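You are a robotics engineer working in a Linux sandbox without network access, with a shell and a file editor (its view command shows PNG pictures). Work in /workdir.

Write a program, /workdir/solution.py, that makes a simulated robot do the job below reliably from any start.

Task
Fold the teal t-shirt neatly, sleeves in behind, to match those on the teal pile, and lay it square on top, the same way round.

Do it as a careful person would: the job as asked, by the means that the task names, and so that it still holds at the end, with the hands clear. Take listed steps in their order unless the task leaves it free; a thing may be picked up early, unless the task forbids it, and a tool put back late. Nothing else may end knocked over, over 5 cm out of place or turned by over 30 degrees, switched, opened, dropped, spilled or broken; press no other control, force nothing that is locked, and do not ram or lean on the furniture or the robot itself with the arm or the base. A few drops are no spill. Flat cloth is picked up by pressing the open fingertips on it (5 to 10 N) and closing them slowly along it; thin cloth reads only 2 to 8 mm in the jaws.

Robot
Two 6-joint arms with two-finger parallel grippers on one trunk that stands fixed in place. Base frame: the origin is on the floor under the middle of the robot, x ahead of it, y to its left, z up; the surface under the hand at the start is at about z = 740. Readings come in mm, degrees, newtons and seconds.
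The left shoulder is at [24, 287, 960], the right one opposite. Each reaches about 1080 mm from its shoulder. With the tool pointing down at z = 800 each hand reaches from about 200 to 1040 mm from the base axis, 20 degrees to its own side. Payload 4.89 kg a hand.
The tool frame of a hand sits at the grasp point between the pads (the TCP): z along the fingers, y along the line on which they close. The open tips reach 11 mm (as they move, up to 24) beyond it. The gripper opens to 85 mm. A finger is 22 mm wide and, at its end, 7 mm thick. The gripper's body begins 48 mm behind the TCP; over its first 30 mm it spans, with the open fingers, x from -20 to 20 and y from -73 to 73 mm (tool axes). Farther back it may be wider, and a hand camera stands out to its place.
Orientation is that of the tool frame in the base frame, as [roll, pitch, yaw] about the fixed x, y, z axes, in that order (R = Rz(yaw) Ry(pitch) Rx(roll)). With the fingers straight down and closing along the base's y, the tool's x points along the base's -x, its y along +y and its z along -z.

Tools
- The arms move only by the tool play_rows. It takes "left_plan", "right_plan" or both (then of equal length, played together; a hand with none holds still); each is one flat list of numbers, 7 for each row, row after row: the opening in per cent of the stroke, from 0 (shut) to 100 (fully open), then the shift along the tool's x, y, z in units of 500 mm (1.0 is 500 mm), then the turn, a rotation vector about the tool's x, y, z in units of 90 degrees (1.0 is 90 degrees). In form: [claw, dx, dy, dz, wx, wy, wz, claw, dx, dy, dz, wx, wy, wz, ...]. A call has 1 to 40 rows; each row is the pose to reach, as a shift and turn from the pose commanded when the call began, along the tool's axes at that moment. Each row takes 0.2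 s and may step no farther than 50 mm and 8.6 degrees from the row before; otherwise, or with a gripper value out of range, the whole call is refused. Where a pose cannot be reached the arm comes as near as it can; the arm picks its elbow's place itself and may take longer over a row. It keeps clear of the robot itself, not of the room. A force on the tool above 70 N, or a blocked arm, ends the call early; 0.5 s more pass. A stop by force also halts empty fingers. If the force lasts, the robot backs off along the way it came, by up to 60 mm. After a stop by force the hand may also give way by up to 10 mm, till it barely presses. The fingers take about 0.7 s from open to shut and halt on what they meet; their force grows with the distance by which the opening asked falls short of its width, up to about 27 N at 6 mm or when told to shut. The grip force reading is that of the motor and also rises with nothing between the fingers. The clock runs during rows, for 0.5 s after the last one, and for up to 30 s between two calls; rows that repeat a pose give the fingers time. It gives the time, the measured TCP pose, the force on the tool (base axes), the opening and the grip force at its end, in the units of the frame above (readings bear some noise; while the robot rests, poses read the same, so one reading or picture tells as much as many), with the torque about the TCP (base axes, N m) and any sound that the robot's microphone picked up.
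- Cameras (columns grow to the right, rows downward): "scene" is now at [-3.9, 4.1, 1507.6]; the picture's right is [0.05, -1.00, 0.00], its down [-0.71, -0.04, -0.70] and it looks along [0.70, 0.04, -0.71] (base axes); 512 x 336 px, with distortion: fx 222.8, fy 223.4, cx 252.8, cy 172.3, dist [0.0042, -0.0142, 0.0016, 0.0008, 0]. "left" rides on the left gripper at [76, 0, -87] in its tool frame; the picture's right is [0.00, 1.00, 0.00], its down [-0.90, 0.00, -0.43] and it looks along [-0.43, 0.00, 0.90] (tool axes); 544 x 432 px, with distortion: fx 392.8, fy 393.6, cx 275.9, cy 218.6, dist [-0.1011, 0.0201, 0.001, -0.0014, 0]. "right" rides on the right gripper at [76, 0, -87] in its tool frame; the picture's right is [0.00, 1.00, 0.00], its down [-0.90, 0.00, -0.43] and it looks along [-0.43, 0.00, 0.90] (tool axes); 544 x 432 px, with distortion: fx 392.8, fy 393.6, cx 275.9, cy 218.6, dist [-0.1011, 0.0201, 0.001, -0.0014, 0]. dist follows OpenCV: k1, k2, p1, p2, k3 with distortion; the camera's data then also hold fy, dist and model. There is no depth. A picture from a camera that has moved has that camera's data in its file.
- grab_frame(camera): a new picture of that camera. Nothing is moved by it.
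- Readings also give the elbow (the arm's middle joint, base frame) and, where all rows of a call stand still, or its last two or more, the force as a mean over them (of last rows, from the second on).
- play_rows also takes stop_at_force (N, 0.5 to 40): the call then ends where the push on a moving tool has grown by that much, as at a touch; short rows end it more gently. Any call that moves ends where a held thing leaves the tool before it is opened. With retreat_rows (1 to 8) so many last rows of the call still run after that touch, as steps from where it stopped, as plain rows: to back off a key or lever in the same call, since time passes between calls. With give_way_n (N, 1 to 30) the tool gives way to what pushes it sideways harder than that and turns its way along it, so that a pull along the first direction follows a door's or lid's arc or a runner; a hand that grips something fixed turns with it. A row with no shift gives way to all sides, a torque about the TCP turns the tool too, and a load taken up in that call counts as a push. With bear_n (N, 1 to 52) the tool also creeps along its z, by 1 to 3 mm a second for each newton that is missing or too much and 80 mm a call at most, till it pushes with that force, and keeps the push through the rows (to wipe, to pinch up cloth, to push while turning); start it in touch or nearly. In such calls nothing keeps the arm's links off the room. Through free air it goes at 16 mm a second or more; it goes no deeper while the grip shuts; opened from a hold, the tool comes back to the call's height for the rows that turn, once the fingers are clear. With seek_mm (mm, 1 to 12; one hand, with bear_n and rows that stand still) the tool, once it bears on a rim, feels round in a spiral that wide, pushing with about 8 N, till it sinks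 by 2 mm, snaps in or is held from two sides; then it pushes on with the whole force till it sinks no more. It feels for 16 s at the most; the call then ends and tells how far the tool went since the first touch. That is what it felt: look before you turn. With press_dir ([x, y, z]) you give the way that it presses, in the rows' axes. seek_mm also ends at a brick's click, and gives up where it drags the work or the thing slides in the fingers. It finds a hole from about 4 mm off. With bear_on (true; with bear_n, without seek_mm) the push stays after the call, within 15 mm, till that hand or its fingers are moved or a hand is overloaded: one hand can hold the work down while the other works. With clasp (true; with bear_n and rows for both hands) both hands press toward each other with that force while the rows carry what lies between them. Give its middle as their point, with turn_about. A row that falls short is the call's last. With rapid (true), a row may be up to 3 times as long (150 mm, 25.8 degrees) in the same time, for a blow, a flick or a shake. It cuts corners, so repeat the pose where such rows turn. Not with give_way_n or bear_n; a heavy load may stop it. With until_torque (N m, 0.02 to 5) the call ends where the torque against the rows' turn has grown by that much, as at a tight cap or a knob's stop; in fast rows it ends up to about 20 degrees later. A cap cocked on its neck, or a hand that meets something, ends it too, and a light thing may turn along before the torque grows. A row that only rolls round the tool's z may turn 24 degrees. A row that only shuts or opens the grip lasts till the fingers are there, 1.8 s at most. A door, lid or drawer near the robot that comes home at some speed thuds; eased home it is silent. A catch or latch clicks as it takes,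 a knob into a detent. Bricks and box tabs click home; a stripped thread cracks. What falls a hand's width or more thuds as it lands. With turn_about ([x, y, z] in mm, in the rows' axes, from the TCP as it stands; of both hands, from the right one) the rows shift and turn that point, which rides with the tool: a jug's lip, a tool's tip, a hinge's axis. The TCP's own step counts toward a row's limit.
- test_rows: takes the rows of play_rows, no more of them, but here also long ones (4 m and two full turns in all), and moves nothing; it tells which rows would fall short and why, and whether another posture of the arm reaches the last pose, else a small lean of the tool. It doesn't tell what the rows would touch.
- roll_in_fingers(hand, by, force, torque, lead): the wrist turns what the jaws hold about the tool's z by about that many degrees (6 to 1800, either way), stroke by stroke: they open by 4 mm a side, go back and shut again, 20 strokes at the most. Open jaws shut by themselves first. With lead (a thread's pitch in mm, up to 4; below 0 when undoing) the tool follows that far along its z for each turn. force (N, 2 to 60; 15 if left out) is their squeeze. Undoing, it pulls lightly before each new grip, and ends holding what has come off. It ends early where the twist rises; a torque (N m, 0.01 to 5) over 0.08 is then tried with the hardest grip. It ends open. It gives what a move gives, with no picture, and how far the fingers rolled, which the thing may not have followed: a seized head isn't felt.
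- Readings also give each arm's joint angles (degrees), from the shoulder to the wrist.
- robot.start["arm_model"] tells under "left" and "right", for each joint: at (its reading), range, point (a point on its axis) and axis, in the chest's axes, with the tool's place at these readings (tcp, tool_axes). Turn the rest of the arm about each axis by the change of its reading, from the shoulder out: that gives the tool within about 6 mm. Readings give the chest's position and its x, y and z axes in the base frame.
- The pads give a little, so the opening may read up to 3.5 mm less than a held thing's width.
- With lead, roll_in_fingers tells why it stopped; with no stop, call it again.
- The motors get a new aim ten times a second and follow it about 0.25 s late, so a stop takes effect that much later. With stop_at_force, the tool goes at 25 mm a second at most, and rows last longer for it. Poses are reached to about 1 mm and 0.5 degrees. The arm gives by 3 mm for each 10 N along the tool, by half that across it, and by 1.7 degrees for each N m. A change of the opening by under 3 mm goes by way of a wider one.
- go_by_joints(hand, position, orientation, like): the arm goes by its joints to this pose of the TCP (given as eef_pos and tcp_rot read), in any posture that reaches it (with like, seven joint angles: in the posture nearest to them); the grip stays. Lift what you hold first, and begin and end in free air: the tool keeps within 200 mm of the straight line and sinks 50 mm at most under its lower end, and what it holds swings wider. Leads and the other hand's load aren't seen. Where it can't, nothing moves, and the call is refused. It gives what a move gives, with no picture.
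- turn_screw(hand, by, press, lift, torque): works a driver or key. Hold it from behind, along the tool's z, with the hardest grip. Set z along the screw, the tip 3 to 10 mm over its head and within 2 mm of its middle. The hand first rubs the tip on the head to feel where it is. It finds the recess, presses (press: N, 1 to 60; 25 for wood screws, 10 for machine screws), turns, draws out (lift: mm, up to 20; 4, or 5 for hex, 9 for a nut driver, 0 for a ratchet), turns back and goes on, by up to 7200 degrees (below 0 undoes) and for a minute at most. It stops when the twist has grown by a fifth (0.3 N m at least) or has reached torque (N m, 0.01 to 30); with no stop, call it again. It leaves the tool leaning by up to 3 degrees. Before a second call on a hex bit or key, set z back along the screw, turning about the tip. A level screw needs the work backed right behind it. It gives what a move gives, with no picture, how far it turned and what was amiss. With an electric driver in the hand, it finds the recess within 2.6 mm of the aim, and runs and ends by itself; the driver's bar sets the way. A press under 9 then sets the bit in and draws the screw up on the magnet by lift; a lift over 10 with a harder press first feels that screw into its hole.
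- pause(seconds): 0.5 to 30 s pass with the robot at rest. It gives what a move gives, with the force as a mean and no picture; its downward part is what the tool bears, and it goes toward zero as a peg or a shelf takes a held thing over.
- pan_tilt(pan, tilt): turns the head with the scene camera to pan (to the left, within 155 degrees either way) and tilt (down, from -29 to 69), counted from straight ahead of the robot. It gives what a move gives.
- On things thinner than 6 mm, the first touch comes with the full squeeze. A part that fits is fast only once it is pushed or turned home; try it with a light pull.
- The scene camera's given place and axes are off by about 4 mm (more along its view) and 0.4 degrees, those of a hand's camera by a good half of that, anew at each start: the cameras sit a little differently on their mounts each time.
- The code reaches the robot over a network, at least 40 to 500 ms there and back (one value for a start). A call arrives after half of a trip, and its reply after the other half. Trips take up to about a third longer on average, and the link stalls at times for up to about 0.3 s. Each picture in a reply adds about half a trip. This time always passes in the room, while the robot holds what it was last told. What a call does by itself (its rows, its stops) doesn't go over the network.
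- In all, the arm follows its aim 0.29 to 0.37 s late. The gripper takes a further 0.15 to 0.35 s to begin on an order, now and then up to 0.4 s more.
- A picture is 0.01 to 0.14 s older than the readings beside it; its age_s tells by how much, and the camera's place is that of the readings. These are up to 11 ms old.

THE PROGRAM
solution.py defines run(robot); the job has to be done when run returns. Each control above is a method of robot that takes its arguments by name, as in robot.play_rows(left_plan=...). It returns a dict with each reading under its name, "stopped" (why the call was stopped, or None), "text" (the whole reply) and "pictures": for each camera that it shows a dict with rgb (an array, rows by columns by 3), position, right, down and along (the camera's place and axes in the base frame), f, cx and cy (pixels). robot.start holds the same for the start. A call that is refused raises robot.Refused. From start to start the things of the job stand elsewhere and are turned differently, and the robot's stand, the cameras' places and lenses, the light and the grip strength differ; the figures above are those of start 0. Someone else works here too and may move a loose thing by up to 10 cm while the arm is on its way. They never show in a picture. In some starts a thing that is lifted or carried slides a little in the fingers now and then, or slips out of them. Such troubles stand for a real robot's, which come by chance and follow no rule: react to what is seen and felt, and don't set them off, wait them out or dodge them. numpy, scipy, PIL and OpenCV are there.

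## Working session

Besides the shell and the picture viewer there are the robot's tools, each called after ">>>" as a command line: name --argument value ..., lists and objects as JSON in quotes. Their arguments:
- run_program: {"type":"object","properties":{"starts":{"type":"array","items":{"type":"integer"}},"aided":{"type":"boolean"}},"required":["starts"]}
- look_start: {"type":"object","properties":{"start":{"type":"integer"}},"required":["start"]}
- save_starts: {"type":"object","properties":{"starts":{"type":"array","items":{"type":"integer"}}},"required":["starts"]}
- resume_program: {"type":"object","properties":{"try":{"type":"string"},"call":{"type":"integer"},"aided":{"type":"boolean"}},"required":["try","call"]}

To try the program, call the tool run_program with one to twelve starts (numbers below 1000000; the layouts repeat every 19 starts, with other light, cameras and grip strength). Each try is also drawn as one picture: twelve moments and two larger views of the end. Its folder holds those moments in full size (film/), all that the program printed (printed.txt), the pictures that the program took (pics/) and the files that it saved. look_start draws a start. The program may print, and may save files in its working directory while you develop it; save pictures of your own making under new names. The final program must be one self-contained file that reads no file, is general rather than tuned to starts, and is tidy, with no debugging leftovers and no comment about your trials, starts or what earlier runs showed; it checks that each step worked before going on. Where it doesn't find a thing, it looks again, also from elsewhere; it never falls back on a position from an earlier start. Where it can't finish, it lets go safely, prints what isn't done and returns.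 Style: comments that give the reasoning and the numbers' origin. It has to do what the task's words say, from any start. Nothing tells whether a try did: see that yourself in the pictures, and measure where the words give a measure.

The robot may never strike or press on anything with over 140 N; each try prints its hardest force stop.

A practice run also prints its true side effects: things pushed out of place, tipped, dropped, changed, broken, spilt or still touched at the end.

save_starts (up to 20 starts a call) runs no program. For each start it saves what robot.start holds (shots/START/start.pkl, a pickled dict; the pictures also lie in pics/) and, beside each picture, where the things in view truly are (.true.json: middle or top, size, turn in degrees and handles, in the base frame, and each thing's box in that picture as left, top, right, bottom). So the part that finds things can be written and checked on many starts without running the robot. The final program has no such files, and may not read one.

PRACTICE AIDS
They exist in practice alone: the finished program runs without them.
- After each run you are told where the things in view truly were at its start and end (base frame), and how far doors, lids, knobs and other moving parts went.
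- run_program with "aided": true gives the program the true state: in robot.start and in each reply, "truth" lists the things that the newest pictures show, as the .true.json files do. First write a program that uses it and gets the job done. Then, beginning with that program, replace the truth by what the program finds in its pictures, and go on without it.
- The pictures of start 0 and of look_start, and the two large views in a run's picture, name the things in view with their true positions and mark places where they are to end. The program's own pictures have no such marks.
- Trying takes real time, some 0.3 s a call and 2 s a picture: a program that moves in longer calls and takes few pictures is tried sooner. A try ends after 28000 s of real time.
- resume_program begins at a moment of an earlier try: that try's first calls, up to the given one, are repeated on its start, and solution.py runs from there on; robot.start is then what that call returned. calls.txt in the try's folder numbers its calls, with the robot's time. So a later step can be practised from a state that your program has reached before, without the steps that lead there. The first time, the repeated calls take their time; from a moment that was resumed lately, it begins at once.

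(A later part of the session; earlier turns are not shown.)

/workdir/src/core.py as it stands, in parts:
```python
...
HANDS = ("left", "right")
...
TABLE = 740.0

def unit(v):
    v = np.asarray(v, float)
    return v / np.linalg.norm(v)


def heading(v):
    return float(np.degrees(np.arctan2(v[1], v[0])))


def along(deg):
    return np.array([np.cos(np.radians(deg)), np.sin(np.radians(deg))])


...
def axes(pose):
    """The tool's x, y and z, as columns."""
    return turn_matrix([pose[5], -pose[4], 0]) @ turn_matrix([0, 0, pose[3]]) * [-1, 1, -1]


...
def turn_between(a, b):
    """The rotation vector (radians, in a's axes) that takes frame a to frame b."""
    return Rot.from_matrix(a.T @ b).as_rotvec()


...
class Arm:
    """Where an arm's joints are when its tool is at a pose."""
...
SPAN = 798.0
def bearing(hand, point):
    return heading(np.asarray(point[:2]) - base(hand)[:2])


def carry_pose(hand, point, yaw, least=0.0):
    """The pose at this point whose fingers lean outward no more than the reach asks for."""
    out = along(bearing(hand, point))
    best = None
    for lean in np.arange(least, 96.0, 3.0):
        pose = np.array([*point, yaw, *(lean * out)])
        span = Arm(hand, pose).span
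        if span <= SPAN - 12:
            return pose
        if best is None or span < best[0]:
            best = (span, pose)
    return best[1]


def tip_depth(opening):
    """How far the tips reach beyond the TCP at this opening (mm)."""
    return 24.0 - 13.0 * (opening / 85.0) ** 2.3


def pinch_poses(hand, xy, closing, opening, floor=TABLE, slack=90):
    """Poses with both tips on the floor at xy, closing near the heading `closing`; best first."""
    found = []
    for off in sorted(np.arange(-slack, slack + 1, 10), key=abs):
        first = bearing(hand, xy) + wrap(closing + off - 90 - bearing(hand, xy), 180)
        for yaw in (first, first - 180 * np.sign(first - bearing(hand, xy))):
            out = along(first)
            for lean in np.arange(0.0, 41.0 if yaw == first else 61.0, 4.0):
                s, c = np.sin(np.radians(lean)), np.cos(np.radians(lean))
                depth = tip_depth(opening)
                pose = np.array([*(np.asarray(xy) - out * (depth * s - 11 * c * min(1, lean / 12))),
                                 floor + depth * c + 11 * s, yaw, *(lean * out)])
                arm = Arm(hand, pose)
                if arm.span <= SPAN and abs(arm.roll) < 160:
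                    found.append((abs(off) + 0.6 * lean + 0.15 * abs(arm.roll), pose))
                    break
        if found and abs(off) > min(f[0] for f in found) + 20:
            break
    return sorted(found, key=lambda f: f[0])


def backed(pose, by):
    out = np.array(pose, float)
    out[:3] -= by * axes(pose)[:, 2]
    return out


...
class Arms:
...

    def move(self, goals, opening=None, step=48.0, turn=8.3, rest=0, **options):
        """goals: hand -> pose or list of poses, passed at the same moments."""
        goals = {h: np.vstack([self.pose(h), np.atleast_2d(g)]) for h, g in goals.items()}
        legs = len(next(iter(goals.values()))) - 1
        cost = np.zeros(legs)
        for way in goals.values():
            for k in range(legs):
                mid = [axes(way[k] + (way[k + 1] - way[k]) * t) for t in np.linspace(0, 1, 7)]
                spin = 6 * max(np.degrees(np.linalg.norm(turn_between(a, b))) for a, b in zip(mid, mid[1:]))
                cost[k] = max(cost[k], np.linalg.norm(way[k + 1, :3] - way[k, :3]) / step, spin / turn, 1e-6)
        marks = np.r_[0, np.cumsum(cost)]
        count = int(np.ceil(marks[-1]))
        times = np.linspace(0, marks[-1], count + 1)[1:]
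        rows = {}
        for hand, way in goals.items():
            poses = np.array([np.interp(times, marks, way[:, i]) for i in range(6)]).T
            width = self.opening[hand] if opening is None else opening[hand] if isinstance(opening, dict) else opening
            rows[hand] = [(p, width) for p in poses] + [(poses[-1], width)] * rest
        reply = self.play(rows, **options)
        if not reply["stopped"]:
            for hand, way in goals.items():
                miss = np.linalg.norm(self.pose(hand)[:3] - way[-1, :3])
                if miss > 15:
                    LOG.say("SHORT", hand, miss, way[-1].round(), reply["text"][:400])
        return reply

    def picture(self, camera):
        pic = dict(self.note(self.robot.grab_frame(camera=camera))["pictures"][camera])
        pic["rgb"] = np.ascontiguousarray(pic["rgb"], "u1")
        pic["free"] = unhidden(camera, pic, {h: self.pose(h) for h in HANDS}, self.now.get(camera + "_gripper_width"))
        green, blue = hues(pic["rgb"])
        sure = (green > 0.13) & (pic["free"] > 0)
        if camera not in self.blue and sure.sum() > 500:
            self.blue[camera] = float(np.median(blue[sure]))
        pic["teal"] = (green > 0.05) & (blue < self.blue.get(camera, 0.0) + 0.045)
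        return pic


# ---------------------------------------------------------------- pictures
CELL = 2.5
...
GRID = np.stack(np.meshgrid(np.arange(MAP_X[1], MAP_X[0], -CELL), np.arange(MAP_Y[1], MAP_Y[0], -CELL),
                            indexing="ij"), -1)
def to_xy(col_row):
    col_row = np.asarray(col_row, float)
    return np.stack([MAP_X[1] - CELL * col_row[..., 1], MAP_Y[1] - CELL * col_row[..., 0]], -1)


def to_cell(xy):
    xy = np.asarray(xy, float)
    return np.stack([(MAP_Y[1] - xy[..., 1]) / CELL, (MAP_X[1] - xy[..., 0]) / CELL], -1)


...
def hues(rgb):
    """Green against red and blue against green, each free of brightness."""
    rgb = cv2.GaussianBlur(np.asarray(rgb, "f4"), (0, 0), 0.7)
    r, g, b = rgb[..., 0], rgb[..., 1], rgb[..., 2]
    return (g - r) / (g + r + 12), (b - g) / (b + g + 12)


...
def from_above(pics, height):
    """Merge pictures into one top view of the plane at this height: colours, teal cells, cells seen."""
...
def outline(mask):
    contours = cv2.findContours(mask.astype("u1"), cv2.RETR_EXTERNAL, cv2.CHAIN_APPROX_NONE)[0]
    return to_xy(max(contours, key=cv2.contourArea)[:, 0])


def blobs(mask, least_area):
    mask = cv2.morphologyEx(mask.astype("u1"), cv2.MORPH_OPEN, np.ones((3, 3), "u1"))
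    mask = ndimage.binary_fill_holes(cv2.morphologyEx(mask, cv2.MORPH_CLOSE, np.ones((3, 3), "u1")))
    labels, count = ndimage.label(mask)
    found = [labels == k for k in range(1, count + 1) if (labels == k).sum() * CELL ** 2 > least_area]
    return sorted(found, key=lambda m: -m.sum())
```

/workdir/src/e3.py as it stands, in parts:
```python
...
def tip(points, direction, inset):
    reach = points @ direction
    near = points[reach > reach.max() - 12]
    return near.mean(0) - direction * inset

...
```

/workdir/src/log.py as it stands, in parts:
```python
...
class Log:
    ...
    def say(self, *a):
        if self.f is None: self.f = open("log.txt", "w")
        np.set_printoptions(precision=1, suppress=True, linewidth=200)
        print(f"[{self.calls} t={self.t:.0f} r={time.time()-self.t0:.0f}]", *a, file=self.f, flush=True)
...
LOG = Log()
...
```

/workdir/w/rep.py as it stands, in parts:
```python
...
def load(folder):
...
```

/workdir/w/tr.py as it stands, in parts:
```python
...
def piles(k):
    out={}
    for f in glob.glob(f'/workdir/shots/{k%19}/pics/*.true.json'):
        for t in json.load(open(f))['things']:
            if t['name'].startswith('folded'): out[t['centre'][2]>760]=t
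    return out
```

View /workdir/w/b.png

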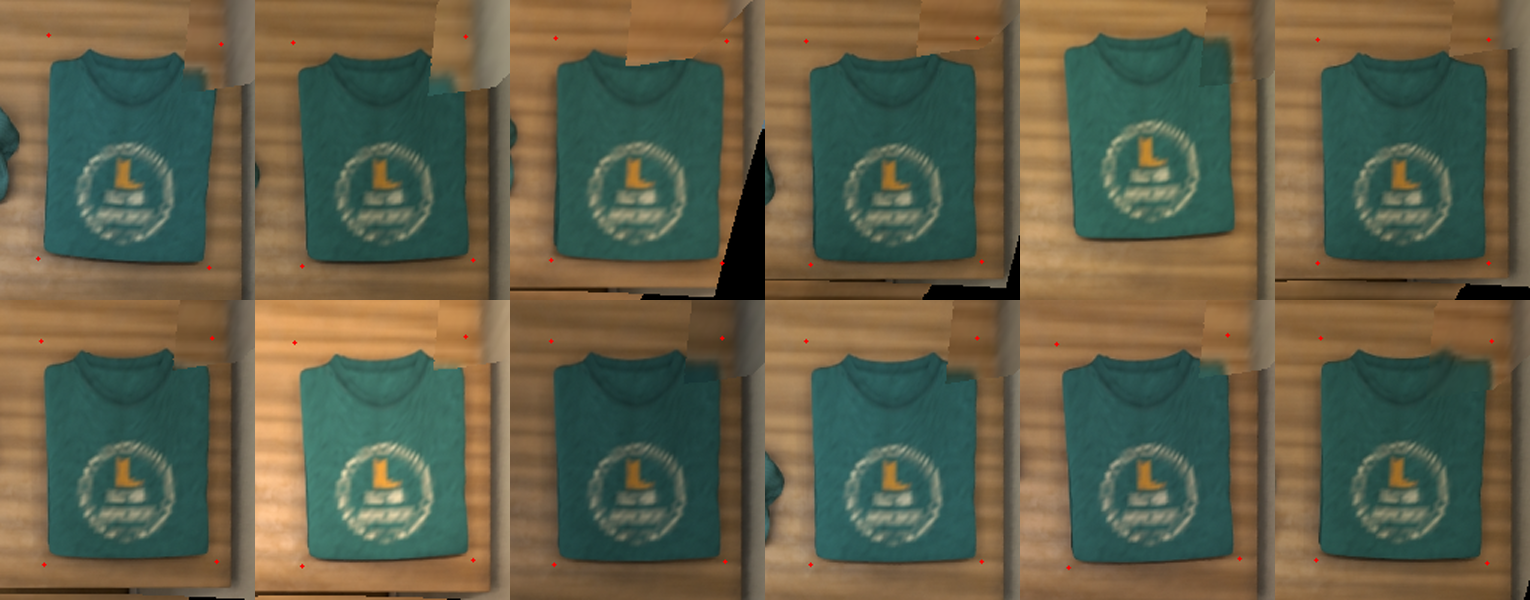

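```bash
cd /workdir; cp src/core.py w/core_old.py; python3 - <<'E'
s=open('src/core.py').read()
a=s.index('def carry_pose'); b=s.index('def tip_depth')
s=s[:a]+'''TIP = 20.0


def tip_of(pose):
    return np.asarray(pose[:3], float) + TIP * axes(pose)[:, 2]


def pose_at(tip, yaw, lean):
    pose = np.array([*tip, yaw, *lean], float)
    pose[:3] -= TIP * axes(pose)[:, 2]
    return pose


def carry_pose(hand, tip, yaw, most=96.0):
    """The pose with the fingertips at this point, leaning outward no more than the reach asks for; or None."""
    out = along(bearing(hand, tip))
    spans = []
    for lean in np.arange(0.0, most + 1, 3.0):
        pose = pose_at(tip, yaw, lean * out)
        spans.append((Arm(hand, pose).span, pose))
        if spans[-1][0] <= SPAN - 12:
            return pose
    span, pose = min(spans, key=lambda s: s[0])
    return pose if span <= SPAN else None


def nearest_pose(hand, tip, yaw, most=96.0):
    """The same, but drawn in toward the arm's base where the point is out of reach."""
    inward = np.array([*-along(bearing(hand, tip)), 0])
    for back in np.arange(0.0, 600.0, 8.0):
        pose = carry_pose(hand, np.asarray(tip) + back * inward, yaw, most)
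        if pose is not None:
            return pose
    raise Setback("a place is out of reach")


'''+s[b:]
s=s.replace('''def unit(v):''','''class Setback(Exception):
    """A step did not work; the job looks again and goes on from what it sees."""


def unit(v):''',1)
s=s.replace('''def pinch_poses(hand, xy, closing, opening, floor=TABLE, slack=90):''','''def pinch_poses(hand, xy, closing, opening, floor=TABLE, slack=90, turn=0.0):''')
s=s.replace('''                if arm.span <= SPAN and abs(arm.roll) < 160:
                    found.append((abs(off) + 0.6 * lean + 0.15 * abs(arm.roll), pose))''','''                if arm.span <= SPAN and abs(arm.roll) < 160:
                    later = abs(arm.roll + turn)
                    found.append((abs(off) + 0.6 * lean + 0.15 * later + 2 * max(0, later - 115), pose))''')
a=s.index('    def move(self'); b=s.index('    def picture(self')
s=s[:a]+'''    def tip(self, hand):
        return tip_of(self.pose(hand))

    def grip_force(self, hand):
        return float(self.now[hand + "_grasp_force"])

    def plan(self, hands=HANDS):
        return Plan(self, hands)

'''+s[b:]
a=s.index('# ---------------------------------------------------------------- pictures')
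s=s[:a]+'''class Plan:
    """Rows for one or both hands, put together leg by leg and then played."""

    def __init__(self, arms, hands):
        self.arms = arms
        self.at = {h: arms.pose(h) for h in hands}
        self.opening = {h: arms.opening[h] for h in hands}
        self.rows = {h: [] for h in hands}

    def wait(self, rows):
        for hand in self.rows:
            self.rows[hand] += [(self.at[hand], self.opening[hand])] * rows
        return self

    def grip(self, opening, hands=HANDS):
        """The opening for the rows that follow."""
        self.opening.update({h: opening for h in hands if h in self.rows})
        return self

    def to(self, *stations, step=48.0, ease=0):
        """Pass stations (hand -> pose) together; `ease` rows at each end gather and lose speed."""
        ways = {}
        for hand, pose in self.at.items():
            way = [pose]
            for station in stations:
                way.append(np.asarray(station.get(hand, way[-1]), float))
            ways[hand] = np.array(way)
        cost = np.full(len(stations), 1e-6)
        for way in ways.values():
            for k in range(len(stations)):
                frames = [axes(p) for p in np.linspace(way[k], way[k + 1], 7)]
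                spin = 6 * max(np.degrees(np.linalg.norm(turn_between(a, b))) for a, b in zip(frames, frames[1:]))
                cost[k] = max(cost[k], np.linalg.norm(way[k + 1, :3] - way[k, :3]) / step, spin / 8.0)
        marks = np.r_[0, np.cumsum(cost)]
        count = int(np.ceil(marks[-1])) + ease
        speed = np.minimum(1, np.minimum(np.arange(1, count + 1), np.arange(count, 0, -1)) / (ease + 1))
        times = np.cumsum(speed) * marks[-1] / speed.sum()
        for hand, way in ways.items():
            poses = np.array([np.interp(times, marks, way[:, i]) for i in range(6)]).T
            self.rows[hand] += [(p, self.opening[hand]) for p in poses]
            self.at[hand] = way[-1]
        return self

    def back(self, by, hands=HANDS, **how):
        return self.to({h: backed(p, by) for h, p in self.at.items() if h in hands}, **how)

    def play(self, **options):
        reply = self.arms.play(self.rows, **options)
        if "stop_at_force" in options or "bear_n" in options:
            return reply
        if reply["stopped"]:
            raise Setback("a move was stopped: " + reply["stopped"][:120])
        for hand, pose in self.at.items():
            if np.linalg.norm(self.arms.pose(hand)[:3] - pose[:3]) > 25:
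                LOG.say("SHORT", hand, pose, self.arms.pose(hand), [l for l in reply["text"].split("\\n") if "reach" in l or "short" in l])
                raise Setback("the %s hand fell short" % hand)
        return reply


'''+s[a:]
open('src/core.py','w').write(s)
E
cat > src/see.py <<'E'


def ring_kernel(inner, outer, cell):
    radius = cell * np.hypot(*np.mgrid[-45:46, -45:46])
    ring = (radius >= inner) & (radius <= outer)
    return (ring / ring.sum()).astype("f4")


def ink_of(view, cloth):
    """How much each cell inside the cloth's outline is paler than teal (0 to 1)."""
    body = ndimage.binary_fill_holes(cv2.morphologyEx(cloth.astype("u1"), cv2.MORPH_CLOSE, np.ones((5, 5), "u1")))
    body = cv2.erode(body.astype("u1"), np.ones((5, 5), "u1"))
    return (np.clip((0.14 - hues(view)[0]) / 0.12, 0, 1) * body).astype("f4")


def print_scores(view, cloth, cell=CELL):
    """For each cell, how well the print's pale ring fits round it."""
    ink = ink_of(view, cloth)
    return cv2.filter2D(ink, -1, ring_kernel(68, 84, cell) - ring_kernel(92, 106, cell),
                        borderType=cv2.BORDER_CONSTANT)


def peak(scores):
    """The highest score and its place (column, row), between cells."""
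    row, col = np.unravel_index(np.argmax(scores), scores.shape)
    rows, cols = np.mgrid[:scores.shape[0], :scores.shape[1]]
    weight = np.maximum(scores - 0.75 * scores[row, col], 0) * (np.hypot(rows - row, cols - col) < 8) + 1e-12
    return float(scores[row, col]), np.array([(cols * weight).sum(), (rows * weight).sum()]) / weight.sum()


def sample(image, points):
    cells = to_cell(points)
    return ndimage.map_coordinates(np.asarray(image, "f4"), [cells[..., 1], cells[..., 0]], order=1)


class Frame:
    """A place and a heading on the table: u points to the collar, v to the left of that."""

    def __init__(self, origin, yaw):
        self.origin, self.yaw = np.asarray(origin, float), float(yaw)
        self.basis = np.array([along(yaw), along(yaw + 90)])

    def at(self, u, v):
        return self.origin + np.stack(np.broadcast_arrays(u, v), -1) @ self.basis

    def of(self, points):
        return (np.asarray(points) - self.origin) @ self.basis.T


def find_pile(view, cloth, where):
    """The top shirt of the pile: its print gives the place, its three straight edges the exact pose."""
    score, cell = peak(print_scores(view, cloth) * where)
    if score < 0.15:
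        return None
    middle = to_xy(cell)
    solid = cv2.GaussianBlur(ndimage.binary_fill_holes(cloth).astype("f4"), (0, 0), 1.5)
    down, over = np.linspace(-160, 90, 14), np.linspace(-110, 110, 10)

    def misfit(guess):
        frame = Frame(guess[:2], guess[2])
        total = 0
        for gap, sign in ((-5, -1), (5, 1)):
            rim = np.vstack([frame.at(down, 136 + gap), frame.at(down, -136 - gap), frame.at(-182 - gap, over)])
            total += sign * sample(solid, rim).mean()
        return total + 2e-4 * np.sum((frame.at(-PRINT_BACK, 0) - middle) ** 2)

    first = min((np.r_[middle + PRINT_BACK * along(yaw), yaw] for yaw in range(-44, 45, 2)), key=misfit)
    best = optimize.minimize(misfit, first, method="Nelder-Mead",
                             options={"initial_simplex": first + np.vstack([np.zeros(3), np.diag([4, 4, 1.5])]), "xatol": 0.2})
    return Frame(best.x[:2], best.x[2]) if best.fun < -0.25 else None


PRINT_BACK = 68.0


def corners(mask):
    """The outline's sharp outward corners: place, outward bisector, angle, the straight runs before and after."""
    rim = outline(mask)
    poly = cv2.approxPolyDP(rim.astype("f4")[:, None], 13.0, True)[:, 0].astype(float)
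    if np.sum(poly[:, 0] * np.roll(poly[:, 1], -1) - poly[:, 1] * np.roll(poly[:, 0], -1)) < 0:
        poly, rim = poly[::-1], rim[::-1]
    found = []
    for point in poly:
        ring = np.roll(rim, -np.argmin(np.linalg.norm(rim - point, axis=1)), axis=0)
        legs, runs = [], []
        for way in (ring[::-1], ring):
            far = np.linalg.norm(way - point, axis=1)
            legs.append(unit(way[np.argmax(far > 80)] - point) if far.max() > 80 else np.ones(2))
            run = 0.0
            for end in range(20, len(way) // 2, 4):
                chord = unit(way[end] - point)
                if np.abs((way[:end] - point) @ [-chord[1], chord[0]]).max() > 14 + 0.03 * far[end]:
                    break
                run = max(run, far[end])
            runs.append(run)
        angle = (heading(legs[0]) - heading(legs[1])) % 360
        if 35 < angle < 118:
            found.append({"at": point, "out": -unit(legs[0] + legs[1]), "angle": angle, "runs": runs})
    return found
E
python3 - <<'E'
import pickle,numpy as np,cv2,time,sys,glob
sys.path.insert(0,'w'); from tr import piles
exec(open('src/core.py').read()); exec(open('src/see.py').read())
np.set_printoptions(precision=1,suppress=True)
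for k in range(12):
    pics,tr=pickle.load(open(f'runs/006_start{k}/d005_look.pkl','rb'))
    v,c,seen=from_above(pics,779); t=time.time()
    f=find_pile(v,c,GRID[...,1]<-300); p=piles(k).get(True)
    print(k,round(print_scores(v,c).max(),2),f and f.origin-(p['centre'][:2] if p else 0),f and round(f.yaw-(p['yaw']+90 if p else 0),1),round(time.time()-t,2))
for k in range(12):
    for fn in sorted(glob.glob(f'runs/006_start{k}/d*_look.pkl')):
        pics,tr=pickle.load(open(fn,'rb'))
        v,c,seen=from_above(pics,748)
        B=sorted(blobs(c&(GRID[...,0]>560),20000),key=lambda m:-GRID[m][:,1].mean())
        if not B: continue
        m=B[0]
        print(k,fn[-12:-9],int(m.sum()*CELL**2/1000),'pr%.2f'%(print_scores(v,m).max()),' '.join(f"({q['at'][0]:.0f},{q['at'][1]:.0f} a{q['angle']:.0f} {q['runs'][0]:.0f}/{q['runs'][1]:.0f})" for q in corners(m) if min(q['runs'])>140))
E
```

```text
0 0.31 [ 0.6 -0. ] -0.2 0.06
1 0.4 [-0.5 -0.9] -0.1 0.06
2 0.55 [0.7 1.1] -0.3 0.06
3 0.41 [1.1 0. ] -0.8 0.06
4 0.44 [ 887.9 -482.9] 2.5 0.06
5 0.44 [ 0.5 -1. ] 0.0 0.06
6 0.43 [5.4 1.8] -0.8 0.06
7 0.6 [ 3.3 -0.6] -0.0 0.06
8 0.4 [0.1 0.7] -0.4 0.06
9 0.34 [-0.3 -0.6] -0.3 0.07
10 0.48 [-0.2  0.1] -0.6 0.06
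11 0.43 [2.4 2.8] -0.5 0.06
0 005 79 pr0.01 
0 016 88 pr0.00 (925,118 a103 213/202)
0 029 97 pr0.00 (780,-65 a98 185/214) (870,335 a83 147/228)
0 042 142 pr0.24 (898,-135 a78 213/150) (562,-172 a99 191/153) (682,-518 a103 183/354)
1 005 79 pr0.01 
1 018 157 pr0.00 (618,-158 a96 223/275) (890,-128 a94 288/398)
1 031 50 pr0.00 (902,218 a92 166/148)
2 005 79 pr0.01 
2 016 101 pr0.00 (795,518 a79 141/148)
2 031 155 pr0.00 (990,-65 a99 450/302) (590,-272 a64 490/456)
2 046 176 pr0.08 (838,335 a104 265/222) (562,245 a102 295/426)
3 005 79 pr0.00 
3 020 156 pr0.00 (925,362 a81 143/250) (600,-190 a90 483/289) (880,-162 a101 281/391)
3 035 60 pr0.06 
4 005 79 pr0.01 
4 016 92 pr0.00 
4 031 154 pr0.00 (980,2 a98 418/267)
4 046 178 pr0.04 (562,360 a95 186/446)
5 005 79 pr0.01 
5 020 154 pr0.00 (602,-158 a94 552/294) (895,-118 a95 299/398)
5 035 64 pr0.00 
6 005 80 pr0.01 
6 016 102 pr0.00 (810,610 a79 230/155)
6 029 104 pr0.00 (812,-88 a103 186/281) (880,305 a84 157/268)
6 042 62 pr0.00 (818,0 a75 284/178)
7 005 79 pr0.01 
7 018 153 pr0.00 (862,415 a112 149/200) (608,-148 a88 488/272) (878,-122 a95 271/398)
7 031 73 pr0.02 
8 005 80 pr0.00 
8 016 107 pr0.00 (800,608 a82 310/159)
8 031 158 pr0.00 (990,22 a92 427/373)
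8 046 165 pr0.41 (765,468 a92 330/154)
9 005 79 pr0.01 
9 020 95 pr0.00 (1005,505 a77 214/446) (585,475 a113 421/206) (562,268 a90 209/418) (980,280 a90 418/181)
9 035 77 pr0.25 (998,-358 a112 253/333) (688,-348 a110 324/170) (668,-365 a108 343/155)
9 050 76 pr0.24 (688,-350 a104 319/173) (662,-520 a95 172/356) (1005,-620 a79 365/233)
10 005 80 pr0.01 
10 016 102 pr0.00 
10 031 99 pr0.00 (785,-90 a101 174/322) (878,345 a76 154/229)
10 046 51 pr0.01 
11 005 79 pr0.01 
11 020 160 pr0.00 (612,-195 a92 568/285) (892,-160 a95 282/404)
11 035 64 pr0.00 (1245,365 a65 140/152)
```

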